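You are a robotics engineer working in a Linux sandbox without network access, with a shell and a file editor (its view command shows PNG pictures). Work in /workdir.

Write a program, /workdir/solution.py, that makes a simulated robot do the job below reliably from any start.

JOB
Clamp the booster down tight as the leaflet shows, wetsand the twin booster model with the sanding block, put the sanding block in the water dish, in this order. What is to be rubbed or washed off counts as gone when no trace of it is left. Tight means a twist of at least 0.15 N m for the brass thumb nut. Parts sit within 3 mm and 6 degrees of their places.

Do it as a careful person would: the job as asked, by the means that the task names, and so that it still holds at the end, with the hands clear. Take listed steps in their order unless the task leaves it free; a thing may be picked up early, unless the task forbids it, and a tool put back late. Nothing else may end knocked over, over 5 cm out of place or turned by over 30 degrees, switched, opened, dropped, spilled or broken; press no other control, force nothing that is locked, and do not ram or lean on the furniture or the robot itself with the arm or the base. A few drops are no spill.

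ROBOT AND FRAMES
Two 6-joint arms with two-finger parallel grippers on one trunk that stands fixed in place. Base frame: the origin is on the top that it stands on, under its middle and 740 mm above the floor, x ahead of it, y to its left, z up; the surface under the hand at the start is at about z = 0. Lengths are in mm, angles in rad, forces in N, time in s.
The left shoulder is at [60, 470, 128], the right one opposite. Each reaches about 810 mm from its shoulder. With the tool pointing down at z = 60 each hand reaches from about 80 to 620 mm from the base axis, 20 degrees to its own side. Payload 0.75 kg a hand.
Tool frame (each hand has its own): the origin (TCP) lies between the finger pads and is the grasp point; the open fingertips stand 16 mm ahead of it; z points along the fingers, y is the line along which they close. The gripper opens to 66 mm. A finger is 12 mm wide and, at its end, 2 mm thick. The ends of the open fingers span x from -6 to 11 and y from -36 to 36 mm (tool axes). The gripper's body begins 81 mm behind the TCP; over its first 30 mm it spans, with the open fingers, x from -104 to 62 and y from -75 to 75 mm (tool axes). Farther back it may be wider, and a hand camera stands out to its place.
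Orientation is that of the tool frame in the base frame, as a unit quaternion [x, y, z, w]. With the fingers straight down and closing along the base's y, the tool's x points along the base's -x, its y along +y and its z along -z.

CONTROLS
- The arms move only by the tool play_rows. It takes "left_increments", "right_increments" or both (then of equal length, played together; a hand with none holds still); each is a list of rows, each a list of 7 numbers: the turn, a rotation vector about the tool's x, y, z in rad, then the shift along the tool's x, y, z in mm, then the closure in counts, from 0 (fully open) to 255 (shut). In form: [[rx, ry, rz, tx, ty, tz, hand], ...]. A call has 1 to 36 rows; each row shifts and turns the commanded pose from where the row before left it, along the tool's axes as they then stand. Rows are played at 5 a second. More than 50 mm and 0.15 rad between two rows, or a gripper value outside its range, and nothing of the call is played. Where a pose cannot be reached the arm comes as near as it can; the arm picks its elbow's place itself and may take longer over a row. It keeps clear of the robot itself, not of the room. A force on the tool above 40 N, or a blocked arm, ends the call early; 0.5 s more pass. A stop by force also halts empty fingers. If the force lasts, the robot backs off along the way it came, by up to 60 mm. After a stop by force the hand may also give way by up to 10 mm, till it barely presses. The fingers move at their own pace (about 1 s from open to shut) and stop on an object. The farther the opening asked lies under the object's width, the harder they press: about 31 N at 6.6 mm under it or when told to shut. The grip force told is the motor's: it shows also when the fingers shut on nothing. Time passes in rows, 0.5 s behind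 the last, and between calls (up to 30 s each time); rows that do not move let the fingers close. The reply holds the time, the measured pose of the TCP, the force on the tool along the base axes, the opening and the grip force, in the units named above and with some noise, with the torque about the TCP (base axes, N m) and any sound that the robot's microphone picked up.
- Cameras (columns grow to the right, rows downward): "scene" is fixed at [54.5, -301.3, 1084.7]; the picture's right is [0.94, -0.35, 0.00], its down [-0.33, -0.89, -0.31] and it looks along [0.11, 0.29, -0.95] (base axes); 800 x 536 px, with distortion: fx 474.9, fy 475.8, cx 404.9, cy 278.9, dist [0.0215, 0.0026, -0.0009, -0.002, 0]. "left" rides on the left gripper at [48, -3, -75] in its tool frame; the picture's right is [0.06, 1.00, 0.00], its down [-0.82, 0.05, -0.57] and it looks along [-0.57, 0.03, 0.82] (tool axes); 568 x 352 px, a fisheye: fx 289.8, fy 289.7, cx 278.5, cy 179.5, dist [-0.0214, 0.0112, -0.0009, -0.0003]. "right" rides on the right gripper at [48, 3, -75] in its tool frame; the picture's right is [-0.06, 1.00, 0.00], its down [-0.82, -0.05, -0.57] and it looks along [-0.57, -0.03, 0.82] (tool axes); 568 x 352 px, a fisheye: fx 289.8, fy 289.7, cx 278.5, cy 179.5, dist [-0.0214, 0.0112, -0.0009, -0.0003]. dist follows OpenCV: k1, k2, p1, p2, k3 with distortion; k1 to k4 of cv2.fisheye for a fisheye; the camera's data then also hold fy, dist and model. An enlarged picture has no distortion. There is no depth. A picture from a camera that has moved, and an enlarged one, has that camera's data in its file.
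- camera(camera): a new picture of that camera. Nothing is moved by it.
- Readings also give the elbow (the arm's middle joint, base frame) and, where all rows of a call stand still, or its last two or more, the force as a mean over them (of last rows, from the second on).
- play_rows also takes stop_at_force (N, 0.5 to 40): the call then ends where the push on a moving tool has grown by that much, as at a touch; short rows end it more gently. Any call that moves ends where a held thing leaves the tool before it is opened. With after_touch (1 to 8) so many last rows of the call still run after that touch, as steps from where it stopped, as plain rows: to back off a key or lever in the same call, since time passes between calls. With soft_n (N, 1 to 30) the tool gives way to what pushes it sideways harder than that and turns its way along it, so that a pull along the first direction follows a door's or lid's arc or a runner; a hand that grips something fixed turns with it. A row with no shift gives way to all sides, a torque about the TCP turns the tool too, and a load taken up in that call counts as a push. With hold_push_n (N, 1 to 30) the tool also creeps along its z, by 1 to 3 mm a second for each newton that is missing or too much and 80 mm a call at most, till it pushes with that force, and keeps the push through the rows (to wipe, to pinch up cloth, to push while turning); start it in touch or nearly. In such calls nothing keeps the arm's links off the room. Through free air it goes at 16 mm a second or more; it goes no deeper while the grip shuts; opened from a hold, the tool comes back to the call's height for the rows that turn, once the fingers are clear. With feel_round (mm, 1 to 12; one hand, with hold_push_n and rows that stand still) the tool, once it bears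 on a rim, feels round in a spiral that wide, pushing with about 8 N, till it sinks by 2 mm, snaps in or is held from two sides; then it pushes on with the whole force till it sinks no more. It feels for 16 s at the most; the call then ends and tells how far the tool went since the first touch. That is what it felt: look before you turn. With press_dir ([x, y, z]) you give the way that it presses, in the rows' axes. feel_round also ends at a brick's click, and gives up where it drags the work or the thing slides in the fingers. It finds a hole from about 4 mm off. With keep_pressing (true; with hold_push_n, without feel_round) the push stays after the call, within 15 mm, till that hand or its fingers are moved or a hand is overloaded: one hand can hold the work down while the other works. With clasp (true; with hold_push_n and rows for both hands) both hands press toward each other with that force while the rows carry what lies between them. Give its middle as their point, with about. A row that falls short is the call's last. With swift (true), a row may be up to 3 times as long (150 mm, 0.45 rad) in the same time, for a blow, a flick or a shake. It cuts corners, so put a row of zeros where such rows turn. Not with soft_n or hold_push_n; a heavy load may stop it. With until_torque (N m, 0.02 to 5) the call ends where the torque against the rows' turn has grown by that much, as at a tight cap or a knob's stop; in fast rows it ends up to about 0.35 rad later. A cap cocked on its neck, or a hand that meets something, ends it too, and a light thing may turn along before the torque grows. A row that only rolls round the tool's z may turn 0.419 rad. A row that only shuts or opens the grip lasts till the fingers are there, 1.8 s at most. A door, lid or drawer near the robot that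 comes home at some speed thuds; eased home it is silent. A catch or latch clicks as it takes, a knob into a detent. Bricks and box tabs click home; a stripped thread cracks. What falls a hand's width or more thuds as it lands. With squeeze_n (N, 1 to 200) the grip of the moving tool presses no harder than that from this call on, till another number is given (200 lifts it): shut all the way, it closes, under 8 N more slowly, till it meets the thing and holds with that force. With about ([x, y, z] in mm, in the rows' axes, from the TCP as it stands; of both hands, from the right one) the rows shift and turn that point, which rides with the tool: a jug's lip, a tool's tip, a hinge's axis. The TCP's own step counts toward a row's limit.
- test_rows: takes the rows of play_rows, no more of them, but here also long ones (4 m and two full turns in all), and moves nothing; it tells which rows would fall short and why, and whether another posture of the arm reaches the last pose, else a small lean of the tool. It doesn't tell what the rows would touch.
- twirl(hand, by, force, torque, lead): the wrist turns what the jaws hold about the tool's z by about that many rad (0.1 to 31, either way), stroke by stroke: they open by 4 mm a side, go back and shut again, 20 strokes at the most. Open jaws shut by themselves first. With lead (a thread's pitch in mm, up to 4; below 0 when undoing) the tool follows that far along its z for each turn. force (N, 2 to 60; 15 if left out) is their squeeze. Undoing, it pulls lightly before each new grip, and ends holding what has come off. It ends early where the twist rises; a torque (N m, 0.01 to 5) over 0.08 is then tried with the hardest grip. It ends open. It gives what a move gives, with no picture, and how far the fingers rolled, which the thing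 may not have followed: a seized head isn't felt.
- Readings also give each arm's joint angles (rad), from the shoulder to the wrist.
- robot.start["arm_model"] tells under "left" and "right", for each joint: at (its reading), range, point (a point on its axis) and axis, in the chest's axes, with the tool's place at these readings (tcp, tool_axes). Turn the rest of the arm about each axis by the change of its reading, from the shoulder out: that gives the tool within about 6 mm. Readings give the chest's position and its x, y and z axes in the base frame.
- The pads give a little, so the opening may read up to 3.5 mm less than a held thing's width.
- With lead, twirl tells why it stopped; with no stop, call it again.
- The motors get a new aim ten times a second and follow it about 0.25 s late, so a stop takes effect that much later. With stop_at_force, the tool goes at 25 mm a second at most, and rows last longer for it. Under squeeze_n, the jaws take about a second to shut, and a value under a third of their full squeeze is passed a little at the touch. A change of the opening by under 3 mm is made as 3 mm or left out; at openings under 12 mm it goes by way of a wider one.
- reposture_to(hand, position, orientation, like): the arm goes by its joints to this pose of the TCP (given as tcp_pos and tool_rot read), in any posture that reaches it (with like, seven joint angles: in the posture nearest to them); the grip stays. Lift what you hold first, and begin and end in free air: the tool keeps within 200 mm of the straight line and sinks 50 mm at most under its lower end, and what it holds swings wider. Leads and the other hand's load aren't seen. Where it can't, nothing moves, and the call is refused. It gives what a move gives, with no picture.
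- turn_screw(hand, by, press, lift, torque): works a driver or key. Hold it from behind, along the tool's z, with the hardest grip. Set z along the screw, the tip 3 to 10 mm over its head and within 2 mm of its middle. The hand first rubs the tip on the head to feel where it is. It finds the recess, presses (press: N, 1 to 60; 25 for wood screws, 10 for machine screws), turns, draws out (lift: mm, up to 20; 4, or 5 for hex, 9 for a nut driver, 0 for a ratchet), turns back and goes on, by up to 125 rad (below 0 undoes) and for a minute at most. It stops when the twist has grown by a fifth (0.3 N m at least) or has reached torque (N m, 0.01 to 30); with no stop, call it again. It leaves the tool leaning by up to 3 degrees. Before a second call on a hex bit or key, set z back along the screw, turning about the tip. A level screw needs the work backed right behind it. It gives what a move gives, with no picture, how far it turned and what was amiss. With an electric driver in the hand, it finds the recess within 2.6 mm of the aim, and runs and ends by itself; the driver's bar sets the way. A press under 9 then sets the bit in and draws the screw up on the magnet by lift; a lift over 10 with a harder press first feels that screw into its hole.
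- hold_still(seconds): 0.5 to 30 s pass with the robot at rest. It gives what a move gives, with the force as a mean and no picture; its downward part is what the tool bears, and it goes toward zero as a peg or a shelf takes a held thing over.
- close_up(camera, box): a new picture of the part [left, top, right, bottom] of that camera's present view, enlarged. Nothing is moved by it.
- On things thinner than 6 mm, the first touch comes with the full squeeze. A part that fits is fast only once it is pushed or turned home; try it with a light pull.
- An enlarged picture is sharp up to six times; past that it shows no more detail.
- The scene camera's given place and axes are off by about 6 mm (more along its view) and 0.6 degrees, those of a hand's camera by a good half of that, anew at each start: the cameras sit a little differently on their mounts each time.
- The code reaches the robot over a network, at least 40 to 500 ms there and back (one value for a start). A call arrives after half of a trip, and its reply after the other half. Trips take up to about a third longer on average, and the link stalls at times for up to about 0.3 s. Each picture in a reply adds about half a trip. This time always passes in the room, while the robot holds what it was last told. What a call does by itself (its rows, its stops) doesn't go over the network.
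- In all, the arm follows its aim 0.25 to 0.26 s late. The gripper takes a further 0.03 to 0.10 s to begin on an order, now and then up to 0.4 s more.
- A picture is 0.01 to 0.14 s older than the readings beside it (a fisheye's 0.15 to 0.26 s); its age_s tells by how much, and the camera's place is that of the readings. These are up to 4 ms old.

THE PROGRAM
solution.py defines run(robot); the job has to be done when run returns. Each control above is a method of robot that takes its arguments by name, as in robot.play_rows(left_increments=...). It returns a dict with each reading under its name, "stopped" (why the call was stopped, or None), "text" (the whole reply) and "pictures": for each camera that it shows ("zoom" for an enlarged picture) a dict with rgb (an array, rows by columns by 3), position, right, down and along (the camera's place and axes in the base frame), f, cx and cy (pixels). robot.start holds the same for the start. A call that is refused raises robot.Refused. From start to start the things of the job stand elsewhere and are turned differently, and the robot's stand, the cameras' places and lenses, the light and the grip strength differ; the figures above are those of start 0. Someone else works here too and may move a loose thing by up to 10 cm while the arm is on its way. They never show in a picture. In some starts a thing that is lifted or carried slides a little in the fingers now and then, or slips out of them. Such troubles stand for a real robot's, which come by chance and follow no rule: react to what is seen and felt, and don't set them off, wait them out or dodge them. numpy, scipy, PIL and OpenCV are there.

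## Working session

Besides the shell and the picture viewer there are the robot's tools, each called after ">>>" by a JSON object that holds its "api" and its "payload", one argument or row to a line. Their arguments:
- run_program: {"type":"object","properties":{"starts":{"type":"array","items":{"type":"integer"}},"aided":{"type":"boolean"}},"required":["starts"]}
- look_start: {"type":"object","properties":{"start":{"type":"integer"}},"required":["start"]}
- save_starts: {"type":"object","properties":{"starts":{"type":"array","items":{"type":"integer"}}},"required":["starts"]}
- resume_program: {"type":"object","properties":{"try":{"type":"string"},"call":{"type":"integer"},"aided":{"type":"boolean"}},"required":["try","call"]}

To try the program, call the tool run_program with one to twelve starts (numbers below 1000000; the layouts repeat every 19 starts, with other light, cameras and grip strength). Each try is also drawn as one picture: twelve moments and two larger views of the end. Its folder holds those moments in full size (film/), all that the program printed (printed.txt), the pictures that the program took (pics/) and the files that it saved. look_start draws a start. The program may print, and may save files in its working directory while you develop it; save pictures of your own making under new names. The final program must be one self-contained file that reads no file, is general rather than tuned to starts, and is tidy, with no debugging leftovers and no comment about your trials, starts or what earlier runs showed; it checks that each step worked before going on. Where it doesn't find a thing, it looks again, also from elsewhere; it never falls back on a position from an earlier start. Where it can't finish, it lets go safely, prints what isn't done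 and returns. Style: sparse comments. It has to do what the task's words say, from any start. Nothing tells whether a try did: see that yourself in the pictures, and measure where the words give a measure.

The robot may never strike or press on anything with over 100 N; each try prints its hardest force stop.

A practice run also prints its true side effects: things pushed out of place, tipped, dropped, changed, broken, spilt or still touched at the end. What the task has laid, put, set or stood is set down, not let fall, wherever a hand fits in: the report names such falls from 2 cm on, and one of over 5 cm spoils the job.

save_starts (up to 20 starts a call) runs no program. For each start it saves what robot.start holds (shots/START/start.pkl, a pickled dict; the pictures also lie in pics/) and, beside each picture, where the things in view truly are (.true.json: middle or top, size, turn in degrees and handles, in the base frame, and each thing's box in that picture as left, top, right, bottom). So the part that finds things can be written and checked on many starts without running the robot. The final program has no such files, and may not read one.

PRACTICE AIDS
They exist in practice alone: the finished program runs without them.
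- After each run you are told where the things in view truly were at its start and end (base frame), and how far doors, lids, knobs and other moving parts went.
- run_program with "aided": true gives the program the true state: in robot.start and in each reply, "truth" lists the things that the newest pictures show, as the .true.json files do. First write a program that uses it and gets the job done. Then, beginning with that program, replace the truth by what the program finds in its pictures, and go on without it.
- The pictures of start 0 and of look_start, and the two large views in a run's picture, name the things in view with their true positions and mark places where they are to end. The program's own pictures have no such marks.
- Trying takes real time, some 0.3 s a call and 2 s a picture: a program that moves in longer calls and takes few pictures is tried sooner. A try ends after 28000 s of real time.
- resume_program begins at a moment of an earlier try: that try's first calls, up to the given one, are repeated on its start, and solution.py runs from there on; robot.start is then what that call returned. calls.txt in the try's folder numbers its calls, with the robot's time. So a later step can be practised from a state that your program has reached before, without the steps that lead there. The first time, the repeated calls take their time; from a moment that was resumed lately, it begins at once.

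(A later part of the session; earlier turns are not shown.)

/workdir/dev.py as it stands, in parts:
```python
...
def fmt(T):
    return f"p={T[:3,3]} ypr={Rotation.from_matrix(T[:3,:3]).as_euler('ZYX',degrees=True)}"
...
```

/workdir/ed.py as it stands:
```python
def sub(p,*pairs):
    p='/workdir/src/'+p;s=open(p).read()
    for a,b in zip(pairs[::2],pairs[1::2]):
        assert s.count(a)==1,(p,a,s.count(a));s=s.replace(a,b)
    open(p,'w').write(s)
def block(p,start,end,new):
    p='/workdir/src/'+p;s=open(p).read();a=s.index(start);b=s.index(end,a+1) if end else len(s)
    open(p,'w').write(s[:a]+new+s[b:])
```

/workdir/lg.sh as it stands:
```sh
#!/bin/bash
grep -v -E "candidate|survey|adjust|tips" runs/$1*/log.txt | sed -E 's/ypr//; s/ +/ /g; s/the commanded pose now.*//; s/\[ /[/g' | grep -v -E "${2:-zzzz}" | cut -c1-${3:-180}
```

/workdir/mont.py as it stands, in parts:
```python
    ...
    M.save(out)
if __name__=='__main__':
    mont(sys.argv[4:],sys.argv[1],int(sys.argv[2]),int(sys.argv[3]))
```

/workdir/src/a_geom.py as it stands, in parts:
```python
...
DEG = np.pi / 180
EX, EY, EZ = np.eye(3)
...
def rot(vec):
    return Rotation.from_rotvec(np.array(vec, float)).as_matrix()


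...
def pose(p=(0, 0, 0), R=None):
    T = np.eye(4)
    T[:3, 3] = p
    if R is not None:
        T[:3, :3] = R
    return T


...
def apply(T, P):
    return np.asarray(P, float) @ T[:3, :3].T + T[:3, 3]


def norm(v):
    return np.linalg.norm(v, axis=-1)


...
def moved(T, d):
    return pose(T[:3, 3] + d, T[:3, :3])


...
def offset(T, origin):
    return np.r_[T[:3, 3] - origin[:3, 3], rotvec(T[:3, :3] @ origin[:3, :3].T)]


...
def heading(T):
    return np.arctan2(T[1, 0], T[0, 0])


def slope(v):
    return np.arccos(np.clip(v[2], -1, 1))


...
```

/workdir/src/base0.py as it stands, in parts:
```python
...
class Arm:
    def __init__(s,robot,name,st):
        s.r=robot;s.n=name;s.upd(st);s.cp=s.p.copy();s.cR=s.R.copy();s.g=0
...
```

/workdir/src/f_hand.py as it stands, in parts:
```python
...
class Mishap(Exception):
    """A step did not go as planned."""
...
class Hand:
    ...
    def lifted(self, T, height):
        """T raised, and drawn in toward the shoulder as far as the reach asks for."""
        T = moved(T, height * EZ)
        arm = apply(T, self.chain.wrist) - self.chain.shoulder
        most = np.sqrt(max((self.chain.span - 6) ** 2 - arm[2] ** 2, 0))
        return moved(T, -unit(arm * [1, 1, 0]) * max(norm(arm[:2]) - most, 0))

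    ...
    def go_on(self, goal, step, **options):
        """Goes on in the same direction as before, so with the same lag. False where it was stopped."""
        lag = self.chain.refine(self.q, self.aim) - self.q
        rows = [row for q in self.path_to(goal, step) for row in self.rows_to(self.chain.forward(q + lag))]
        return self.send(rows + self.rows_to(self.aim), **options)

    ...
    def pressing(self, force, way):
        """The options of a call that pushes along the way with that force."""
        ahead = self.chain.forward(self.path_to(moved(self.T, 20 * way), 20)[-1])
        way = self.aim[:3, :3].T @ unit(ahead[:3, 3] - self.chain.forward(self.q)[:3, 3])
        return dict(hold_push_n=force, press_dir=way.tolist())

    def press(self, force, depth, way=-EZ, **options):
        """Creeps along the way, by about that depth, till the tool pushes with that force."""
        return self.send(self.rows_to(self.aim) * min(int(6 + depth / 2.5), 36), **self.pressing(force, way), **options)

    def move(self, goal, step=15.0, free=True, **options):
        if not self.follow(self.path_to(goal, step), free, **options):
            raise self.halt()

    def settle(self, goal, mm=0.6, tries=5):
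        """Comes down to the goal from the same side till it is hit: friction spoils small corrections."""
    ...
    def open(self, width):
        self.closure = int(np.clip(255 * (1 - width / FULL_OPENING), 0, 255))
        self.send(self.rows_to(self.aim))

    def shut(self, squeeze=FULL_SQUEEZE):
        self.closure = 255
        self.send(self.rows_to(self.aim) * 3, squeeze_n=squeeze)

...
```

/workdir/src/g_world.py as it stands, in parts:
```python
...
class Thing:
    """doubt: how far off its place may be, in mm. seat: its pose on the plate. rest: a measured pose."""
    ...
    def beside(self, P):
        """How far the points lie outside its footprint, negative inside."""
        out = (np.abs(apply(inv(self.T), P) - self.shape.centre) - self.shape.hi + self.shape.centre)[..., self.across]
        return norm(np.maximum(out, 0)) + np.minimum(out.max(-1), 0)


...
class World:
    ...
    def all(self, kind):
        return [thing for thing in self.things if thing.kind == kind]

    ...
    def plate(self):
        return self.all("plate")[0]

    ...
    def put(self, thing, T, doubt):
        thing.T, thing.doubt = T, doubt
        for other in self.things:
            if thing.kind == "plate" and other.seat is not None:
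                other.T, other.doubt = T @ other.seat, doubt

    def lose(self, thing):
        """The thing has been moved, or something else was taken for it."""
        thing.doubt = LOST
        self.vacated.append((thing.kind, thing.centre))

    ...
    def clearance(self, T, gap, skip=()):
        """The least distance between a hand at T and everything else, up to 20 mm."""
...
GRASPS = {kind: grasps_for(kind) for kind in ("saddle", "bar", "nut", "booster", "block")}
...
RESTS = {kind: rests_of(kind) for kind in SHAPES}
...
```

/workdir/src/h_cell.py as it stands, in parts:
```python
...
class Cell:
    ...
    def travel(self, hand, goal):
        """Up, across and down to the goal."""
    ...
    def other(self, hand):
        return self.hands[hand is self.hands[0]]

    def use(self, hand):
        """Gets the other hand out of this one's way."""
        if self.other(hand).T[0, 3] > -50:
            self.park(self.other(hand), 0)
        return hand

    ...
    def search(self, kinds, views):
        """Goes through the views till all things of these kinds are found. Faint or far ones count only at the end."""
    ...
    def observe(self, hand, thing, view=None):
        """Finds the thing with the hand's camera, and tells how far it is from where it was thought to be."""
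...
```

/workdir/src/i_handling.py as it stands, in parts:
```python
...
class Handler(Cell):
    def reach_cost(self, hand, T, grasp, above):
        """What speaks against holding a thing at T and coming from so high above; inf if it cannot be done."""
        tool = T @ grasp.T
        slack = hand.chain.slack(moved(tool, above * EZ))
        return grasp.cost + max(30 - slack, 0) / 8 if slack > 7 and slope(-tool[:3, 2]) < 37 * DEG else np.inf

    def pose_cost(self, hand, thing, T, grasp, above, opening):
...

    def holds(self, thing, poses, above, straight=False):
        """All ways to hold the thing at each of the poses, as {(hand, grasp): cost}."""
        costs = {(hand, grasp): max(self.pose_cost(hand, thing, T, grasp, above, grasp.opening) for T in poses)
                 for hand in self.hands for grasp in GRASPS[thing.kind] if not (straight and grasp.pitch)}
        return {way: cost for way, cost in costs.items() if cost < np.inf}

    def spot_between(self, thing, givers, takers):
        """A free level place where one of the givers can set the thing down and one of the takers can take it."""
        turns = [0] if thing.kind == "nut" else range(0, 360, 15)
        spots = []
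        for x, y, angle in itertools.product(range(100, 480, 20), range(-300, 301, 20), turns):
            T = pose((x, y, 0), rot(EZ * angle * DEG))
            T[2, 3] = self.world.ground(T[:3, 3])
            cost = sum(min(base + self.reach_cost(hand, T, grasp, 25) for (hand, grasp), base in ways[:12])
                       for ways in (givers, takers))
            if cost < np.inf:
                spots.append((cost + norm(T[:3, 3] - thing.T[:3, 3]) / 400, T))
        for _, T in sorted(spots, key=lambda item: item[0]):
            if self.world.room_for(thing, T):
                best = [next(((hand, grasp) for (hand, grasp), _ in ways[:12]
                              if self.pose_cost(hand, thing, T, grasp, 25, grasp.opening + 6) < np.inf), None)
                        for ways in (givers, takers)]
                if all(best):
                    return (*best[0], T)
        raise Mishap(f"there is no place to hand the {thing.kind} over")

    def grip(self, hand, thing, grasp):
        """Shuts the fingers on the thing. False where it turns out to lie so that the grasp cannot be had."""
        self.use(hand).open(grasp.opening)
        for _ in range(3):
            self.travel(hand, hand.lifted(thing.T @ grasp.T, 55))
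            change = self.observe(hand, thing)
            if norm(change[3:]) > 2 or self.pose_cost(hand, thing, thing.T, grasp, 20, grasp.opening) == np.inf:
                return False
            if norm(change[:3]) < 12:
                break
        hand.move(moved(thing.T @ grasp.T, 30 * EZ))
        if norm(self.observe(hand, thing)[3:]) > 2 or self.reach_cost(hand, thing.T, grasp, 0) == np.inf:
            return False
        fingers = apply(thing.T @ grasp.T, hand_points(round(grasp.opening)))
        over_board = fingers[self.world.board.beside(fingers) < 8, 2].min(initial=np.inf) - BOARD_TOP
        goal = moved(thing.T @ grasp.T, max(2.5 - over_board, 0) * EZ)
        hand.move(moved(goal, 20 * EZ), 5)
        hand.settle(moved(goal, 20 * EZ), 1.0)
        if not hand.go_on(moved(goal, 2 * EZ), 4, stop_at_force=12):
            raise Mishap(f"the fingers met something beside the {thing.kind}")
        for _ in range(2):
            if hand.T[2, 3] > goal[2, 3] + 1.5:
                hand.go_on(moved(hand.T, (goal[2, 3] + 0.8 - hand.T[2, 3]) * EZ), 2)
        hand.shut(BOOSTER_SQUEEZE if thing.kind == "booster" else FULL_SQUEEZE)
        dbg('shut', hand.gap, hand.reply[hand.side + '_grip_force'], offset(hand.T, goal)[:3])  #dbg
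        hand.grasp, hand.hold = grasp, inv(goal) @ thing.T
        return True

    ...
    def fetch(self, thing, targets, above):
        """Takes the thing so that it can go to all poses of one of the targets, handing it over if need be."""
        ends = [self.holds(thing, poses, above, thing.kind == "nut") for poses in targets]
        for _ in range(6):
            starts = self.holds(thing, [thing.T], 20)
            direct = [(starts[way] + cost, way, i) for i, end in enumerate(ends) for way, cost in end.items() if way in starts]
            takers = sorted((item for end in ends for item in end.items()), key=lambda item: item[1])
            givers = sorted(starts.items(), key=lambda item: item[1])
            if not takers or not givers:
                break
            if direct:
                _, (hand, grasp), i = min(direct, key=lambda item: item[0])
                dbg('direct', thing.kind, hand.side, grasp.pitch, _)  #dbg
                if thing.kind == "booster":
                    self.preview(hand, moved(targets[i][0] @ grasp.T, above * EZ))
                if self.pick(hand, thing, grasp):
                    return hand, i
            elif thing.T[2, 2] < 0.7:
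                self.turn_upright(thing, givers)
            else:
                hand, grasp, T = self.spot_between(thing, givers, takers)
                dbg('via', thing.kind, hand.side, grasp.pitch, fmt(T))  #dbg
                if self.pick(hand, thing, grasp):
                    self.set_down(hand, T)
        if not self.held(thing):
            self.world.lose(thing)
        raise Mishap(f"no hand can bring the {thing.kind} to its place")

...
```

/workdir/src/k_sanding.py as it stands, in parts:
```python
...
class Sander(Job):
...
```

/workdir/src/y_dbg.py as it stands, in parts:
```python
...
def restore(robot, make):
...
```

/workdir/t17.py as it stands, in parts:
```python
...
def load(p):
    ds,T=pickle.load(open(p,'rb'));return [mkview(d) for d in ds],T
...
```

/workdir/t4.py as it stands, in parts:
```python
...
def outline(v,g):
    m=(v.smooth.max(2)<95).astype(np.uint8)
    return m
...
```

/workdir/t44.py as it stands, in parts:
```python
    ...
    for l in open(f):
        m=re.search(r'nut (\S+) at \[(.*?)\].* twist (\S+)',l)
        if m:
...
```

```bash
cd /workdir && cat dev.py exp_near.py exp60.py exp9.py; ls runs/053_start426 | head -30; ls shots | head -3; ls shots/200; for s in 436 437 438 439 440 441 442 443 444 445 446 447; do echo $s $((s%19)); done
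```

```text
import json,glob,os,sys,pickle,time
import numpy as np
from PIL import Image
np.set_printoptions(precision=2,suppress=True,linewidth=200)
def load_src(pattern='/workdir/src/[a-y]_*.py'):
    src=''.join(open(f).read() for f in sorted(glob.glob(pattern))).replace("open('log.txt', 'w')","__import__('sys').stdout")
    g={'__name__':'sol'}
    exec(compile(src,'sol','exec'),g)
    return g
globals().update({k:v for k,v in load_src().items() if not k.startswith('__')})
def loadpic(path):
    j=json.load(open(path.replace('.png','.json')))
    j['rgb']=np.array(Image.open(path).convert('RGB'))
    return j
def V(run,n):
    return View(loadpic(glob.glob(f'/workdir/runs/{run}*/pics/{n:03d}_*.png')[0]))
def draw(view,items,k=1,img=None):
    img=cv2.resize(view.rgb,None,fx=k,fy=k,interpolation=cv2.INTER_CUBIC) if img is None else img
    cols=[(255,0,0),(0,255,0),(255,0,255),(0,255,255),(255,255,0)]
    for i,(shape,T) in enumerate(items):
        P,t,w=edge_points(view,shape,T,700)
        for u in view.pixels(apply(T,P)):
            x,y=np.round((u+.5)*k-.5).astype(int)
            img[max(y,0):y+1+(k>1),max(x,0):x+1+(k>1)]=cols[i%5]
    return img
def sheet(imgs,out,cols=3,w=None):
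    if w: imgs=[cv2.resize(i,(w,int(i.shape[0]*w/i.shape[1])),interpolation=cv2.INTER_AREA) for i in imgs]
    W=max(i.shape[1] for i in imgs);H=max(i.shape[0] for i in imgs)
    rows=(len(imgs)+cols-1)//cols
    M=np.zeros((H*rows,W*cols,3),np.uint8)
    for k,i in enumerate(imgs): M[(k//cols)*H:(k//cols)*H+i.shape[0],(k%cols)*W:(k%cols)*W+i.shape[1]]=i
    Image.fromarray(M).save(out)
def rectify(view,T,o,ex,ey,xr,yr,k=10,grid=5):
    xs=np.arange(xr[0],xr[1],1/k);ys=np.arange(yr[1],yr[0],-1/k)
    P=np.array(o,float)+xs[None,:,None]*np.array(ex)+ys[:,None,None]*np.array(ey)
    im=sample(view.rgb,view.pixels(apply(T,P))).copy()
    for x in range(int(np.ceil(xr[0]/grid))*grid,int(xr[1]),grid):
        c=int(round((x-xr[0])*k));im[::4,c]=(255,0,0)
        if x%(2*grid)==0: cv2.putText(im,str(x),(c+2,12),0,.4,(255,0,0),1)
    for y in range(int(np.floor(yr[1]/grid))*grid,int(yr[0]),-grid):
        c=int(round((yr[1]-y)*k));im[min(c,len(im)-1),::4]=(255,0,0)
        if y%(2*grid)==0: cv2.putText(im,str(y),(2,c-2),0,.4,(255,0,0),1)
    return im
def fmt(T):
    return f"p={T[:3,3]} ypr={Rotation.from_matrix(T[:3,:3]).as_euler('ZYX',degrees=True)}"
def plot(series,w=300,h=200,xr=None,yr=None,title='',line=False):
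    im=np.full((h,w,3),255,np.uint8)
    X=np.concatenate([np.asarray(s[0],float) for s in series]);Y=np.concatenate([np.asarray(s[1],float) for s in series])
    xr=xr or (X.min(),X.max()+1e-9);yr=yr or (Y.min(),Y.max()+1e-9)
    px=lambda x,y:(int(8+(x-xr[0])/(xr[1]-xr[0])*(w-16)),int(h-8-(y-yr[0])/(yr[1]-yr[0])*(h-24)))
    cv2.line(im,px(xr[0],0),px(xr[1],0),(200,200,200));cv2.line(im,px(0,yr[0]),px(0,yr[1]),(200,200,200))
    cols=[(220,0,0),(0,150,0),(0,0,220),(200,0,200),(0,160,160),(0,0,0)]
    for k,s in enumerate(series):
        P=[px(x,y) for x,y in zip(s[0],s[1])]
        for p in P: cv2.circle(im,p,2,cols[k%6],-1)
        if line:
            for a,b in zip(P,P[1:]): cv2.line(im,a,b,cols[k%6])
    cv2.putText(im,f'{title} x{xr[0]:.3g}..{xr[1]:.3g} y{yr[0]:.3g}..{yr[1]:.3g}',(2,11),0,.36,(0,0,0));cv2.rectangle(im,(0,0),(w-1,h-1),(0,0,0))
    return im
def rundir(run): return glob.glob(f'/workdir/runs/{run}*')[0]
def zoomfile(run,call):
    calls=[int(l.split()[0]) for l in open(rundir(run)+'/calls.txt') if 'close_up' in l]
    files=sorted(glob.glob(rundir(run)+'/pics/*_zoom.png'),key=lambda p:int(os.path.basename(p).split('_')[0]))
    return dict(zip(calls[::-1],files[::-1]))[call]
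def fitview(run,f):
    v=View(loadpic(zoomfile(run,f['call'])));v.T=f['cam'];v.tool=f['tool']
    v.blockers=[(SHAPES[k] if k else finger_shape(f.get('gap',14)),T,1.) for k,T in f['blockers']]
    return v
def fits_of(run): return pickle.load(open(rundir(run)+'/fits.pkl','rb'))

def run(robot):
    robot = Counted(robot)
    job = restore(robot, Sander)
    for kind in ("bar", "nut", "block"):
        thing = job.world.all(kind)[0]
        dbg('was', kind, thing.centre)
        thing.T = moved(thing.T, np.array([40, -60, 0]))
        job.world.lose(thing)
        job.world.things.remove(thing)
        dbg('found', job.search(COUNTS, job.near_views()))
    dbg_end()


# ---------------------------------------------------------------- the whole job

def attempt(job, name, step):
    """Does the step. After a mishap it frees the hands, looks again and tries again."""
    for number in range(8):
        try:
            if number:
                job.free_hands()
            if not job.calibrated:
                job.get_bearings()
            if number or job.world.missing():
                job.survey(afresh=number in (3, 5, 7), close=number in (3, 4, 7))
                if not number: checkpoint(job, 'survey')  #dbg
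            step()
            return True
        except Exception as trouble:
            print(f"{name}: {trouble}")
            dbg_trouble(name, trouble)  #dbg
    return False


def run(robot):
    robot = Counted(robot)  #dbg
    job = Sander(robot) if not RESUME else restore(robot, Sander)  #dbg
    #final job = Sander(robot)
    steps = [(f"fitting a {kind}", functools.partial(job.fasten if kind == "nut" else job.fit, kind, seat, entry))
             for kind, seat, entry in SEATS]
    job.done = 7
    for nut in job.world.all('nut'): nut.tight = True
    if 0: steps += [("sanding", job.sand), ("putting the block in the dish", job.leave_block)]
    for number, (name, step) in enumerate(steps):
        if number < getattr(job, 'done', 0): continue  #dbg
        if not attempt(job, name, step):
            print("Not done:", "; ".join(name for name, _ in steps[number:]))
            break
        job.done = number + 1; checkpoint(job, name)  #dbg
    for hand in job.hands:
            job.free_hands()
            job.park(hand, 0)
    dbg_end()  #dbg


def run(robot):
    robot = Counted(robot); job = Sander(robot)
    job.get_bearings(); checkpoint(job, 'bearings')
    dbg('shift', job.scene_shift, 'board', fmt(job.world.board.T))
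    for k, v in enumerate(itertools.chain(job.hand_views(), job.scene_views())):
        dbg('view', k, fmt(v.T))
        pickle.dump(dict(rgb=v.rgb, position=v.T[:3, 3], right=EX, down=-EY, along=-EZ, f=v.f[0], cx=v.c[0], cy=v.c[1]), open(f'view_{k}.pkl', 'wb'))
    dbg_end()
calls.txt
ck_1003.pkl
ck_1055.pkl
ck_1098.pkl
ck_119.pkl
ck_151.pkl
ck_334.pkl
ck_463.pkl
ck_548.pkl
ck_589.pkl
ck_697.pkl
ck_815.pkl
ck_82.pkl
ck_894.pkl
ck_951.pkl
film.png
fits.pkl
log.txt
printed.txt
snap_1098.pkl
snap_823.pkl
solution.py
0
1
10
pics
start.pkl
436 18
437 0
438 1
439 2
440 3
441 4
442 5
443 6
444 7
445 8
446 9
447 10
```

```bash
cd /workdir && cat src/a_geom.py; sed -n 1,200p src/e_kin.py
```

```text
"""Assembles the sanding cradle, wet-sands the twin booster and leaves the block in the water dish."""
import contextlib
import copy
import functools
import itertools

import cv2
import numpy as np
from scipy import ndimage
from scipy.optimize import least_squares
from scipy.spatial import ConvexHull
from scipy.spatial.transform import Rotation

DEG = np.pi / 180
EX, EY, EZ = np.eye(3)


# ---------------------------------------------------------------- poses (4 x 4, mm)

def rot(vec):
    return Rotation.from_rotvec(np.array(vec, float)).as_matrix()


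def rotvec(R):
    return Rotation.from_matrix(R[:3, :3]).as_rotvec()


def pose(p=(0, 0, 0), R=None):
    T = np.eye(4)
    T[:3, 3] = p
    if R is not None:
        T[:3, :3] = R
    return T


def shift(x=0.0, y=0.0, z=0.0):
    return pose((x, y, z))


def turn(axis, angle):
    return pose(R=rot(np.asarray(axis) * angle))


def inv(T):
    return pose(-T[:3, :3].T @ T[:3, 3], T[:3, :3].T)


def apply(T, P):
    return np.asarray(P, float) @ T[:3, :3].T + T[:3, 3]


def norm(v):
    return np.linalg.norm(v, axis=-1)


def unit(v):
    return v / np.maximum(norm(v), 1e-9)[..., None]


def moved(T, d):
    return pose(T[:3, 3] + d, T[:3, :3])


def nudged(T, x):
    """T shifted by x[:3] and turned about its own origin by x[3:], both in the outer axes."""
    return pose(T[:3, 3] + x[:3], rot(x[3:]) @ T[:3, :3])


def offset(T, origin):
    return np.r_[T[:3, 3] - origin[:3, 3], rotvec(T[:3, :3] @ origin[:3, :3].T)]


def between(A, B, count):
    """Evenly spaced poses from A (left out) to B."""
    return [nudged(A, offset(B, A) * k / count) for k in range(1, count + 1)]


def heading(T):
    return np.arctan2(T[1, 0], T[0, 0])


def slope(v):
    return np.arccos(np.clip(v[2], -1, 1))


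def wrap(a, period=2 * np.pi):
    return (a + period / 2) % period - period / 2


# ---------------------------------------------------------------- shapes

class Shape:
    """Edges with their two face normals, for matching, and convex solids, for hiding and clearance."""

    def __init__(self):
        self.rows, self.solids, self.corners = [], [], []

    def edge(self, a, b, n1, n2, weight=1.0):
        """A weight of 0 marks a crease of a round face, seen only as an outline."""
        self.rows.append(np.r_[a, b, unit(np.array(n1, float)), unit(np.array(n2, float)), weight])

    def solid(self, points):
        self.solids.append(np.unique(ConvexHull(points).equations.round(4), axis=0))
        self.corners.append(np.array(points, float))
        return self

    def prism(self, outline, x0, x1, pieces=None, weight=1.0):
        """An anticlockwise outline in (y, z), drawn out along x."""
        pts = [np.array([0.0, y, z]) for y, z in outline]
        normals = [np.cross(b - a, EX) for a, b in zip(pts, pts[1:] + pts[:1])]
        for i, (a, b) in enumerate(zip(pts, pts[1:] + pts[:1])):
            self.edge(a + x0 * EX, b + x0 * EX, normals[i], -EX, weight)
            self.edge(a + x1 * EX, b + x1 * EX, normals[i], EX, weight)
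            sharp = unit(normals[i - 1]) @ unit(normals[i]) < 0.3
            self.edge(a + x0 * EX, a + x1 * EX, normals[i - 1], normals[i], weight * sharp)
        for piece in pieces or [outline]:
            self.solid([(x, y, z) for x in (x0, x1) for y, z in piece])
        return self

    def box(self, x0, x1, y0, y1, z0, z1, weight=1.0):
        return self.prism([(y0, z0), (y1, z0), (y1, z1), (y0, z1)], x0, x1, weight=weight)

    def rounded(self, points):
        """A smooth convex body, seen only by its outline."""
        hull = ConvexHull(points)
        for i, (corners, others) in enumerate(zip(hull.simplices, hull.neighbors)):
            for k, j in enumerate(others):
                if i < j and hull.equations[i, :3] @ hull.equations[j, :3] < 0.9999:
                    self.edge(*hull.points[np.delete(corners, k)], hull.equations[i, :3], hull.equations[j, :3], 0)
        return self.solid(points)

    def lathe(self, profile, at=np.eye(4), sides=32, solid=True):
        """Rows of (radius, height, edge weight), from bottom to top, turned about the z of `at`."""
        ang = np.arange(sides + 1) * 2 * np.pi / sides
        out = np.c_[np.cos(ang), np.sin(ang), 0 * ang] @ at[:3, :3].T
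        mid, up = unit(out[:-1] + out[1:]), at[:3, 2]
        rings = [at[:3, 3] + out * r * (1 + 3.3 / sides ** 2) + up * h for r, h, _ in profile]
        faces = [np.tile(-up, (sides, 1))]
        faces += [mid * (b[1] - a[1]) - up * (b[0] - a[0]) for a, b in zip(profile, profile[1:])]
        faces += [np.tile(up, (sides, 1))]
        for k, i in itertools.product(range(len(profile)), range(sides)):
            self.edge(rings[k][i], rings[k][i + 1], faces[k][i], faces[k + 1][i], profile[k][2])
            if k and profile[k][1] != profile[k - 1][1]:
                self.edge(rings[k - 1][i], rings[k][i], faces[k][i - 1], faces[k][i], 0)
        if solid:
            self.solid(np.vstack([ring[:-1:sides // 8] for ring in rings]))
        return self

    def rim(self, radius, z, facing, weight=2.0):
        """The mouth of a hole on the z axis."""
        ang = np.arange(25) * np.pi / 12
        ring = np.c_[np.cos(ang), np.sin(ang), 0 * ang] * radius * 1.006 + z * EZ
        for a, b in zip(ring, ring[1:]):
            self.edge(a, b, facing * EZ, facing * EZ, weight)
        return self

    def add(self, part, T, edges=True):
        R = T[:3, :3].T
        if edges:
            self.rows += list(np.c_[apply(T, part.a), apply(T, part.b), part.n1 @ R, part.n2 @ R, part.weight])
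        for corners in part.corners:
            self.solid(apply(T, corners))
        return self

    def done(self, gains=(0.6, 1.0, 1.0)):
        """gains: how much brightness and the two colour ratios count at its edges."""
        self.gains = np.array(gains, np.float32)
        table = np.array(self.rows).reshape(-1, 13)
        self.a, self.b, self.n1, self.n2 = (table[:, i:i + 3] for i in (0, 3, 6, 9))
        self.weight = table[:, 12]
        self.points = np.vstack(self.corners)
        self.lo, self.hi = self.points.min(0), self.points.max(0)
        self.centre = (self.lo + self.hi) / 2
        return self

    def hides(self, P, eye, grow=-0.25):
        """Which of the points P this shape hides from the eye (all in its own frame)."""
        hidden = np.zeros(len(P), bool)
        for planes in self.solids:
            f0 = P @ planes[:, :3].T + planes[:, 3] - grow
            f1 = planes[:, :3] @ eye + planes[:, 3] - grow
            t = f0 / np.where(np.abs(f0 - f1) < 1e-9, 1e-9, f0 - f1)
            enter = np.where(f0 > 0, np.where(f1 > 0, 2.0, t), 0.0).max(1)
            leave = np.where((f0 <= 0) & (f1 > 0), t, 1.0).min(1)
            hidden |= enter < leave
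        return hidden

    def distance(self, P):
        """A lower bound of the distance of each point from the shape, negative inside."""
        return np.min([(P @ planes[:, :3].T + planes[:, 3]).max(1) for planes in self.solids], axis=0)

    def seen_edges(self, eye):
        view = eye - self.a
        front1, front2 = (self.n1 * view).sum(1) > 0, (self.n2 * view).sum(1) > 0
        outline = front1 != front2
        keep = outline | (front1 & (self.weight > 0))
        weight = np.where(outline, np.maximum(self.weight, 1.0), self.weight * 0.7)
        return self.a[keep], self.b[keep], weight[keep]


# ---------------------------------------------------------------- arm geometry

JOINTS = [0, 1, 3, 4, 5, 6]
DOWN = np.diag([-1.0, 1.0, -1.0])


def screw(axis, point, angle):
    K = np.array([[0, -axis[2], axis[1]], [axis[2], 0, -axis[0]], [-axis[1], axis[0], 0]])
    R = np.eye(3) + np.sin(angle) * K + (1 - np.cos(angle)) * K @ K
    return pose(point - R @ point, R)


def angle_about(axis, a, b):
    a, b = a - axis * (axis @ a), b - axis * (axis @ b)
    return np.arctan2(axis @ np.cross(a, b), a @ b)


class Chain:
    """Six joints: a turntable, two parallel hinges and a ball wrist."""

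    def __init__(self, model, chest):
        self.range = np.array(model["range"], float)[JOINTS]
        self.axes = unit(np.array(model["axis"], float)[JOINTS]) @ chest[:3, :3].T
        self.points = apply(chest, np.array(model["point"], float)[JOINTS])
        u, _, vt = np.linalg.svd(np.array(model["tool_axes"], float).T)
        self.tool = chest @ pose(model["tcp"], u @ vt)
        links = self.links(-np.array(model["at"], float)[JOINTS])
        self.axes = np.array([T[:3, :3] @ a for T, a in zip(links, self.axes)])
        self.points = np.array([apply(T, p) for T, p in zip(links, self.points)])
        self.tool = links[-1] @ self.tool
        self.shoulder, self.wrist = self.points[1], apply(inv(self.tool), self.points[4])
        self.upper, self.fore = self.points[2] - self.points[1], self.points[4] - self.points[2]
        self.span = norm(self.upper) + norm(self.fore)

    def links(self, q):
        return list(itertools.accumulate(map(screw, self.axes, self.points, q), np.matmul))

    def forward(self, q):
        return self.links(q)[-1] @ self.tool

    def jacobian(self, q):
        links = self.links(q)
        tip = (links[-1] @ self.tool)[:3, 3]
        axes = np.array([T[:3, :3] @ a for T, a in zip(links, self.axes)])
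        points = np.array([apply(T, p) for T, p in zip(links, self.points)])
        return np.vstack([np.cross(axes, tip - points).T, axes.T])

    def slack(self, T):
        """How much farther the wrist could be stretched out, in mm."""
        return self.span - norm(apply(T, self.wrist) - self.shoulder)

    def refine(self, q, T):
        """The joint angles next to q that give the pose T."""
        weights = np.array([1, 1, 1, 200, 200, 200])
        for _ in range(2):
            J = self.jacobian(q) * weights[:, None]
            q = q + np.linalg.solve(J.T @ J + 10 * np.eye(6), J.T @ (offset(T, self.forward(q)) * weights))
        return q

    def inverse(self, T):
        """Joint angles with the elbow up and the wrist bent down, for a pose within reach."""
        a, w = self.axes, apply(T, self.wrist) - self.shoulder
        q = np.zeros(6)
        q[0] = angle_about(a[0], EX, w)
        w = screw(a[0], np.zeros(3), -q[0])[:3, :3] @ w
        bend = (w @ w - self.upper @ self.upper - self.fore @ self.fore) / (2 * norm(self.upper) * norm(self.fore))
        q[2] = np.arccos(np.clip(bend, -1, 1)) * np.sign(a[2][1]) - angle_about(a[2], self.upper, self.fore)
        q[1] = angle_about(a[1], self.upper + screw(a[2], np.zeros(3), q[2])[:3, :3] @ self.fore, w)
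        R = self.links(q[:3])[-1][:3, :3].T @ T[:3, :3] @ self.tool[:3, :3].T
        spin = R @ a[5]
        q[4] = np.arccos(np.clip(spin @ a[5], -1, 1))
        q[3] = angle_about(a[3], screw(a[4], np.zeros(3), q[4])[:3, :3] @ a[5], spin)
        rest = (screw(a[3], np.zeros(3), q[3]) @ screw(a[4], np.zeros(3), q[4]))[:3, :3].T @ R
        q[5] = angle_about(a[5], a[4], rest @ a[4])
        return q
```

```bash
cd /workdir && nproc && cat > t66.py <<'EOF'
"""How often has a thing that fell next to / on the plate no grasp?"""
import dev,base64,sys,types
from dev import *
G=Sander.__init__.__globals__
def jobfrom(ck):
    G['RESUME']=base64.b64encode(open(ck,'rb').read()).decode()
    st=pickle.load(open('shots/200/start.pkl','rb'))
    return restore(types.SimpleNamespace(start=st),Sander)
def skin(thing,T):
    P=[]
    for c in thing.shape.corners:
        w=np.random.RandomState(0).dirichlet(np.ones(len(c))*0.25,60);P+= [c,w@c]
    return apply(T,np.vstack(P))
def landings(job,thing,n,rng,reach=35):
    w=job.world
    while n:
        rest=RESTS[thing.kind][rng.randint(min(4,len(RESTS[thing.kind])))]
        T=w.plate.T@pose((rng.uniform(-200,200),rng.uniform(-130,130),0),rot(EZ*rng.uniform(0,6.3)));T=pose((*T[:2,3],8),rot(EZ*heading(T)))@rest
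        P=skin(thing,T); d=w.plate.beside(P).min()
        if 0<d<reach and w.board.beside(P).max()<0 and all(o.beside(P).min()>0 for o in w.things if o is not thing):
            n-=1; yield T,d
if __name__=='__main__':
    for f in sorted(glob.glob('runs/053_start426/ck_*.pkl')): print(f,pickle.load(open(f,'rb'))['name'],pickle.load(open(f,'rb'))['job'].get('done'))
    job=jobfrom('runs/053_start426/ck_548.pkl'); w=job.world
    print(fmt(w.plate.T))
    bar=[t for t in w.all('bar') if t.seat is None][0]
    old=w.plate.T; w.put(w.plate,pose((260,0,8),rot(EZ*-90*DEG)),3)
    for r in RESTS['bar']:
        T=pose((253,153,8),rot(EZ*89*DEG))@r; bar.T=T
        print('439 pose',T[2,:3],len(job.holds(bar,[T],20)),max(min(w.clearance(moved(T@g.T,h*EZ),g.opening,[bar]) for h in (0,12)) for g in GRASPS['bar'] if slope(-(T@g.T)[:3,2])<37*DEG))
    w.put(w.plate,old,3)
    rng=np.random.RandomState(1)
    for thing in (bar,w.all('nut')[0],w.all('block')[0]):
        res=[];keep=thing.T
        for T,d in landings(job,thing,100,rng):
            thing.T=T;res.append((d,T[2,2],len(job.holds(thing,[T],20))>0))
        thing.T=keep
        res=np.array(res);print(thing.kind,res[:,2].mean(),res[res[:,2]==0][:,:2].round(1).tolist())
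EOF
time python t66.py
```

```text
2
runs/053_start426/ck_1003.pkl zone 8
runs/053_start426/ck_1055.pkl zone 8
runs/053_start426/ck_1098.pkl putting the block in the dish 10
runs/053_start426/ck_119.pkl fitting a saddle 1
runs/053_start426/ck_151.pkl fitting a saddle 2
runs/053_start426/ck_334.pkl fitting a saddle 3
runs/053_start426/ck_463.pkl fitting a booster 4
runs/053_start426/ck_548.pkl fitting a bar 5
runs/053_start426/ck_589.pkl fitting a bar 6
runs/053_start426/ck_697.pkl fitting a nut 7
runs/053_start426/ck_815.pkl fitting a nut 8
runs/053_start426/ck_82.pkl survey None
runs/053_start426/ck_894.pkl zone 8
runs/053_start426/ck_951.pkl zone 8
p=[313.2 -88.7  12.7] ypr=[21.1 -0.3  0.3]
439 pose [0. 0. 1.] 7 4.0137429252241805
439 pose [-1.  0.  0.] 10 4.979191703125622
439 pose [1. 0. 0.] 0 -1.756791303005457
439 pose [-0.  0. -1.] 0 0.5310950810900525
bar 0.94 [[1.5, 0.0], [1.4, -1.0], [29.5, 0.0], [10.0, 0.0], [15.0, 0.0], [3.7, 0.0]]
nut 0.91 [[14.4, 0.0], [7.7, 0.0], [0.7, 0.0], [5.3, -1.0], [12.5, 0.0], [8.0, 0.0], [5.4, 0.0], [10.2, 0.0], [0.7, 0.0]]
block 0.9 [[4.1, 1.0], [0.6, 1.0], [13.3, -1.0], [14.2, -1.0], [2.0, -1.0], [3.4, 0.0], [15.8, -1.0], [5.4, -1.0], [11.0, -1.0], [9.1, -1.0]]
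real	0m30.329s
user	0m29.333s
sys	0m0.195s
```

```bash
cd /workdir && cat > t67.py <<'EOF'
from dev import *
import re
for d in sorted(glob.glob('runs/*')):
    if not os.path.exists(d+'/log.txt'): continue
    L=open(d+'/log.txt').read().split('\n')
    plate=None;shut=None
    for i,l in enumerate(L):
        m=re.search(r'adjust.*plate \[(.*?)\] ypr\[(.*?)\]',l)
        if m: plate=Thing('plate',pose(np.fromstring(m[1],sep=' '),rot(EZ*np.fromstring(m[2],sep=' ')[0]*DEG)))
        if ' shut ' in l: shut=int(l[1:l.index(']')])
        if 'left the tool' in l and 'MISHAP' not in l:
            p=np.fromstring(re.search(r' at \[(.*?)\]',l)[1],sep=' ')
            n=int(l[1:l.index(']')])
            nxt=next((k for k in L[i:] if 'MISHAP' in k),'')
            print(d[5:],n,'since shut',n-shut if shut else None,p,'beside plate',None if plate is None else plate.beside(p).round(),nxt[:40])
EOF
python t67.py 2>/dev/null
```

```text
036_start101 286 since shut 5 [254.5  83.6 103.3] beside plate 257.0 [286] MISHAP fitting a bar Mishap('the l
```

>>> {"api": "save_starts", "payload": {
  "starts": [439]
}}

```text
shots/439: start.pkl, pics/000_scene.true.json, pics/000_right.true.json, pics/000_left.true.json
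```

```bash
cd /workdir && grep -h -B3 "MISHAP.*arm was stopped" runs/*/log.txt | cut -c1-260 | head -150
```

```text
[59] CHECKPOINT cal t 110.1 cpu 25
[59] direct saddle right 10 5.143610171919
[61] l {} at [ 27.7   6.  185.8] lag [ 121.7 -312.3  -20.5] f [-0.4, -9.4, 1.7] gap 66.0 left hand out of reach, approached as far as the arm can: row 6 (row 6: the arm would meet the robot's body; short by 14.0 mm and 0.017 rad)
[61] MISHAP seat the left arm was stopped on its way
--
[77] survey 0 [('plate', [276.0, -153.0, 51.0], 1.0), ('booster', [428.0, 202.0, 25.0], 1.0), ('dish', [260.0, -380.0, 26.0], 1.0), ('saddle', [244.0, 99.0, 19.0], 1.0), ('saddle', [274.0, 241.0, 20.0], 1.0), ('saddle', [267.0, 176.0, 18.0], 1.0), ('block', [1
[77] direct saddle right 10 5.147888750902101
[80] r {} at [-78.2 -92.2 197.1] lag [-312.5 -193.6  110.9] f [1.7, -6.3, -1.4] gap 29.9 right hand out of reach, approached as far as the arm can: row 13 (row 13: the arm would meet the robot's body; short by 13.0 mm and 0.035 rad)
[80] MISHAP seat the right arm was stopped on its way
--
[96] survey 0 [('plate', [276.0, -153.0, 51.0], 1.0), ('booster', [428.0, 202.0, 25.0], 1.0), ('dish', [260.0, -380.0, 27.0], 1.0), ('saddle', [244.0, 99.0, 19.0], 1.0), ('saddle', [274.0, 241.0, 20.0], 1.0), ('saddle', [267.0, 177.0, 18.0], 0.99), ('block', [
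[96] direct saddle right 10 5.143124593245998
[99] r {} at [-79.6 -91.6 201.1] lag [-314.9 -192.8  116. ] f [1.7, -6.0, -1.2] gap 29.9 right hand out of reach, approached as far as the arm can: row 13 (row 13: the arm would meet the robot's body; short by 10.0 mm and 0.017 rad)
[99] MISHAP seat the right arm was stopped on its way
--
[281] shut 13.3 26.6 [-0.6 -0.2  0.5]
[284] fit bar 0.86/0.51 hold [-0.9  0.1  4.4  0.  -0.5  0.1]
[286] l {} at [254.5  83.6 103.3] f [-1.1, 2.2, -0.6] gap 0.0 stopped in row 6 (left hand): the held thing left the tool; the commanded pose is now the measured one
[286] MISHAP fitting a bar Mishap('the left arm was stopped on its way') 
--
[517] shut 29.4 24.0 [-1.2  1.4 -0.3]
[520] fit booster 0.73/0.38 hold [ 0.5  0.4 -1.5 -1.6  0.7  0. ]
[521] l {} at [304.7  80.2 137.4] f [-1.2, 3.5, -1.4] gap 0.0 stopped in row 4 (left hand): the held thing left the tool; the commanded pose is now the measured one
[521] MISHAP fitting a booster Mishap('the left arm was stopped on its way') 
--
[233] l {'stop_at_force': 12} at [397.2 271.2  33.3] f [1.1, -0.3, 2.7] gap 39.3 
[235] shut 29.1 33.3 [-0.8 -0.2 -0.8]
[237] l {} at [396.2 272.3  79. ] f [0.4, 0.3, 0.3] gap 0.0 stopped in row 4 (left hand): the held thing left the tool; the commanded pose is now the measured one
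[237] MISHAP fitting a booster Mishap('the left arm was stopped on its way') 
--
[411] r {'stop_at_force': 12} at [ 364.8 -452.2   32.8] f [0.9, -0.1, 2.9] gap 42.7 
[413] shut 24.7 32.9 [-0.6  0.8 -0.7]
[414] r {} at [ 364.7 -451.8   51.4] f [1.8, 0.5, 1.1] gap 0.0 stopped in row 4 (right hand): the held thing left the tool; the commanded pose is now the measured one
[414] MISHAP fitting a nut Mishap('the right arm was stopped on its way') 
--
[617] shut 24.4 32.7 [-0.3  1.2  0.2]
[620] fit nut 0.65/0.63 hold [ 0.3 -2.  -0.4 -2.  -0.3  0. ]
[622] r {} at [ 366.6 -224.   112.4] f [1.6, 1.5, -0.1] gap 0.0 stopped in row 7 (right hand): the held thing left the tool; the commanded pose is now the measured one
[622] MISHAP fitting a nut Mishap('the right arm was stopped on its way') 
--
[132] shut 13.3 33.0 [-1.2  0.1 -0.3]
[135] fit saddle 0.82/0.66 hold [-1.3 -0.2 -0.7  0.9  0.7 -0.1]
[138] l {} at [179.8  82.   43.9] f [0.6, -0.6, 2.7] gap 0.0 stopped in row 6 (left hand): the held thing left the tool; the commanded pose is now the measured one
[138] MISHAP fitting a saddle Mishap('the left arm was stopped on its way') 
--
[454] r {'stop_at_force': 12} at [ 471.5 -476.    33.4] f [0.3, 0.1, 2.4] gap 41.8 
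[456] shut 25.2 24.4 [-0.2  0.5  0.9]
[458] r {} at [ 470.  -474.8   81.2] f [-1.2, -0.3, -0.2] gap 0.0 stopped in row 4 (right hand): the held thing left the tool; the commanded pose is now the measured one
[458] MISHAP fitting a nut Mishap('the right arm was stopped on its way') 
--
[132] shut 13.7 21.4 [-1.2 -0.2 -0.4]
[135] fit saddle 0.90/0.85 hold [ 0.1 -0.1 -0.2  0.1  0.7  0.2]
[137] r {} at [  86.8 -100.3  115.2] f [-0.4, 3.1, 0.7] gap 0.0 stopped in row 8 (right hand): the held thing left the tool; the commanded pose is now the measured one
[137] MISHAP fitting a saddle Mishap('the right arm was stopped on its way') 
--
[288] l {'stop_at_force': 12} at [402.5 271.3  32.2] f [0.6, -1.2, 1.3] gap 38.8 
[290] shut 29.3 21.0 [-0.2 -0.6 -0. ]
[292] l {} at [401.4 270.9  79.2] f [0.2, -0.9, -0.1] gap 0.0 stopped in row 4 (left hand): the held thing left the tool; the commanded pose is now the measured one
[292] MISHAP fitting a booster Mishap('the left arm was stopped on its way') 
--
[247] shut 13.7 23.3 [-1.5 -0.4 -3.2]
[250] fit saddle 0.89/0.64 hold [-0.8  0.  -3.5 -0.3 -0.4 -0.1]
[252] r {} at [234.2  38.8 118.6] f [1.1, 3.0, 2.1] gap 0.0 stopped in row 5 (right hand): the held thing left the tool; the commanded pose is now the measured one
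[252] MISHAP fitting a saddle Mishap('the right arm was stopped on its way') 
--
[817] rub 10 1 bears -0.2 miss [ 0.7 -0.4 -4.5] lead [-2.2  0.8  7. ] 3600
[818] rub 11 1 bears 0.4 miss [-1.7  1.1 -4.1] lead [-1.5  1.1  3.6] 3600
[819] r {} at [354.  -93.3 105.4] f [-0.6, -1.5, -0.5] gap 0.0 stopped in row 3 (right hand): the held thing left the tool; the commanded pose is now the measured one
[819] MISHAP sanding Mishap('the right arm was stopped on its way') 
--
[197] r {'squeeze_n': 200} at [162.5  81.2  21.7] f [1.0, 1.4, 5.1] gap 13.7 
[197] shut 13.7 24.2 [-0.2  0.3 -0.2]
[199] r {} at [161.9  81.8  67.1] f [0.3, 4.9, 1.0] gap 0.0 stopped in row 4 (right hand): the held thing left the tool; the commanded pose is now the measured one
[199] MISHAP fitting a saddle Mishap('the right arm was stopped: stopped in row 4 (right hand): the held thing left the tool; the commanded pose is now the measured one') 
--
[238] l {'squeeze_n': 200} at [253.2 275.7  29. ] f [-2.0, 1.6, 6.1] gap 13.6 
[238] shut 13.6 29.8 [-0.6 -0.6 -0. ]
[239] l {} at [253.3 276.1  50.1] f [0.5, -0.9, -0.2] gap 0.0 stopped in row 4 (left hand): the held thing left the tool; the commanded pose is now the measured one
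[239] MISHAP fitting a saddle Mishap('the left arm was stopped: stopped in row 4 (left hand): the held thing left the tool; the commanded pose is now the measured one') 
--
[401] r {'squeeze_n': 200} at [ 399.  -398.7   29.6] f [0.7, 0.2, 6.4] gap 25.2 
[401] shut 25.2 27.9 [0.1 0.9 0.2]
[403] r {} at [ 398.2 -397.7   79.2] f [1.0, -0.4, 0.1] gap 0.0 stopped in row 4 (right hand): the held thing left the tool; the commanded pose is now the measured one
[403] MISHAP fitting a nut Mishap('the right arm was stopped: stopped in row 4 (right hand): the held thing left the tool; the commanded pose is now the measured one') 
```

```bash
cd /workdir && python - <<'EOF'
from ed import sub, block
block('i_handling.py','    def holds(','    def spot_between','''    def holds(self, thing, poses, above, straight=False, shut=False):
        """All ways to hold the thing at each of the poses, as {(hand, grasp): cost}."""
        costs = {(hand, grasp): max(self.pose_cost(hand, thing, T, grasp, above, 0 if shut else grasp.opening) for T in poses)
                 for hand in self.hands for grasp in GRASPS[thing.kind] if not (straight and grasp.pitch)}
        return {way: cost for way, cost in costs.items() if cost < np.inf}

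''')
block('i_handling.py','    def grip(','        fingers = apply(thing.T @ grasp.T','''    def approach(self, hand, thing, grasp, opening):
        """Comes down over the thing. False where it turns out to lie so that the grasp cannot be had."""
        self.use(hand).open(grasp.opening)
        for _ in range(3):
            self.travel(hand, hand.lifted(thing.T @ grasp.T, 55))
            change = self.observe(hand, thing)
            if norm(change[3:]) > 2 or self.pose_cost(hand, thing, thing.T, grasp, 20, opening) == np.inf:
                return False
            if norm(change[:3]) < 12:
                break
        hand.move(moved(thing.T @ grasp.T, 30 * EZ))
        return norm(self.observe(hand, thing)[3:]) < 2 and self.reach_cost(hand, thing.T, grasp, 0) < np.inf

    def draw_clear(self, thing):
        """Shut fingers press on a thing that lies too close to another for a grasp, and draw it away."""
        others = [other for other in self.world.things if other is not thing]
        ways = [40 * rot(EZ * a * DEG) @ EX for a in range(0, 360, 20)]
        ways.sort(key=lambda way: -sum(min(other.beside(thing.outline() + way / k).min() for other in others) for k in (1, 3)))
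        for way in ways[:5]:
            touches = self.holds(thing, [thing.T, moved(thing.T, way)], 20, shut=True)
            if touches:
                break
        else:
            self.world.lose(thing)
            raise Mishap(f"no hand gets at the {thing.kind}")
        hand, grasp = min(touches, key=touches.get)
        dbg('draw clear', thing.kind, hand.side, grasp.pitch, way, fmt(thing.T))  #dbg
        if not self.approach(hand, thing, grasp, 0) or self.holds(thing, [thing.T], 20):
            return
        hand.shut()
        hand.settle(moved(thing.T @ grasp.T, 20 * EZ), 1.0)
        hand.press(3, 18)
        dbg('touch', offset(hand.T, thing.T @ grasp.T)[:3])  #dbg
        hand.go_on(moved(hand.T, way), 2, **hand.pressing(3, -EZ))
        hand.move(hand.lifted(hand.T, 50), 8, free=False)
        hand.open(grasp.opening)
        thing.T, thing.doubt = moved(thing.T, way / 2), 35.0
        self.observe(hand, thing)

    def grip(self, hand, thing, grasp):
        """Shuts the fingers on the thing. False where the grasp cannot be had."""
        if not self.approach(hand, thing, grasp, grasp.opening):
            return False
''')
sub('i_handling.py','''            if not takers or not givers:
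                break
            if direct:''','''            if not takers:
                break
            if not givers:
                self.draw_clear(thing)
            elif direct:''')
EOF
awk '$2>590 && $2<760' runs/055_start439/calls.txt | tr '\n' ';' | cut -c1-2500
```

```text
305 590.5 s play_rows;306 590.7 s close_up;307 592.8 s play_rows;308 594.9 s play_rows;309 597.1 s play_rows;310 599.1 s play_rows;311 600.3 s play_rows;312 602.0 s play_rows;313 603.7 s play_rows;314 605.2 s play_rows;315 605.5 s close_up;316 606.7 s play_rows;317 607.9 s play_rows;318 614.9 s play_rows;319 616.1 s play_rows;320 616.4 s close_up;321 617.8 s play_rows;322 624.6 s play_rows;323 625.8 s play_rows;324 627.8 s play_rows;325 628.1 s close_up;326 629.8 s play_rows;327 630.0 s close_up;328 632.3 s play_rows;329 634.5 s play_rows;330 636.3 s play_rows;331 637.5 s play_rows;332 641.0 s play_rows;333 642.2 s play_rows;334 649.1 s play_rows;335 650.3 s play_rows;336 650.5 s close_up;337 652.2 s play_rows;338 656.4 s play_rows;339 658.4 s play_rows;340 658.7 s close_up;341 660.7 s play_rows;342 663.5 s play_rows;343 665.1 s play_rows;344 666.1 s reposture_to;345 667.6 s play_rows;346 669.2 s play_rows;347 671.2 s play_rows;348 677.3 s play_rows;349 678.6 s play_rows;350 679.9 s play_rows;351 681.1 s play_rows;352 686.0 s play_rows;353 687.4 s play_rows;354 687.7 s close_up;355 689.6 s play_rows;356 689.9 s close_up;357 691.7 s play_rows;358 693.9 s play_rows;359 695.9 s play_rows;360 697.7 s play_rows;361 699.2 s play_rows;362 700.8 s play_rows;363 701.1 s close_up;364 703.0 s play_rows;365 706.8 s play_rows;366 708.2 s play_rows;367 708.5 s close_up;368 710.9 s play_rows;369 711.2 s close_up;370 714.4 s play_rows;371 715.9 s play_rows;372 716.9 s play_rows;373 718.0 s play_rows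;374 719.2 s play_rows;375 720.2 s play_rows;376 721.4 s play_rows;377 722.6 s play_rows;378 723.6 s reposture_to;379 728.2 s play_rows;380 729.4 s play_rows;381 731.1 s play_rows;382 732.5 s play_rows;383 738.3 s play_rows;384 739.5 s play_rows;385 739.9 s close_up;386 742.1 s play_rows;387 747.9 s play_rows;388 749.1 s play_rows;389 750.3 s play_rows;390 755.1 s play_rows;391 756.2 s play_rows;392 756.5 s close_up;393 757.5 s close_up;
```

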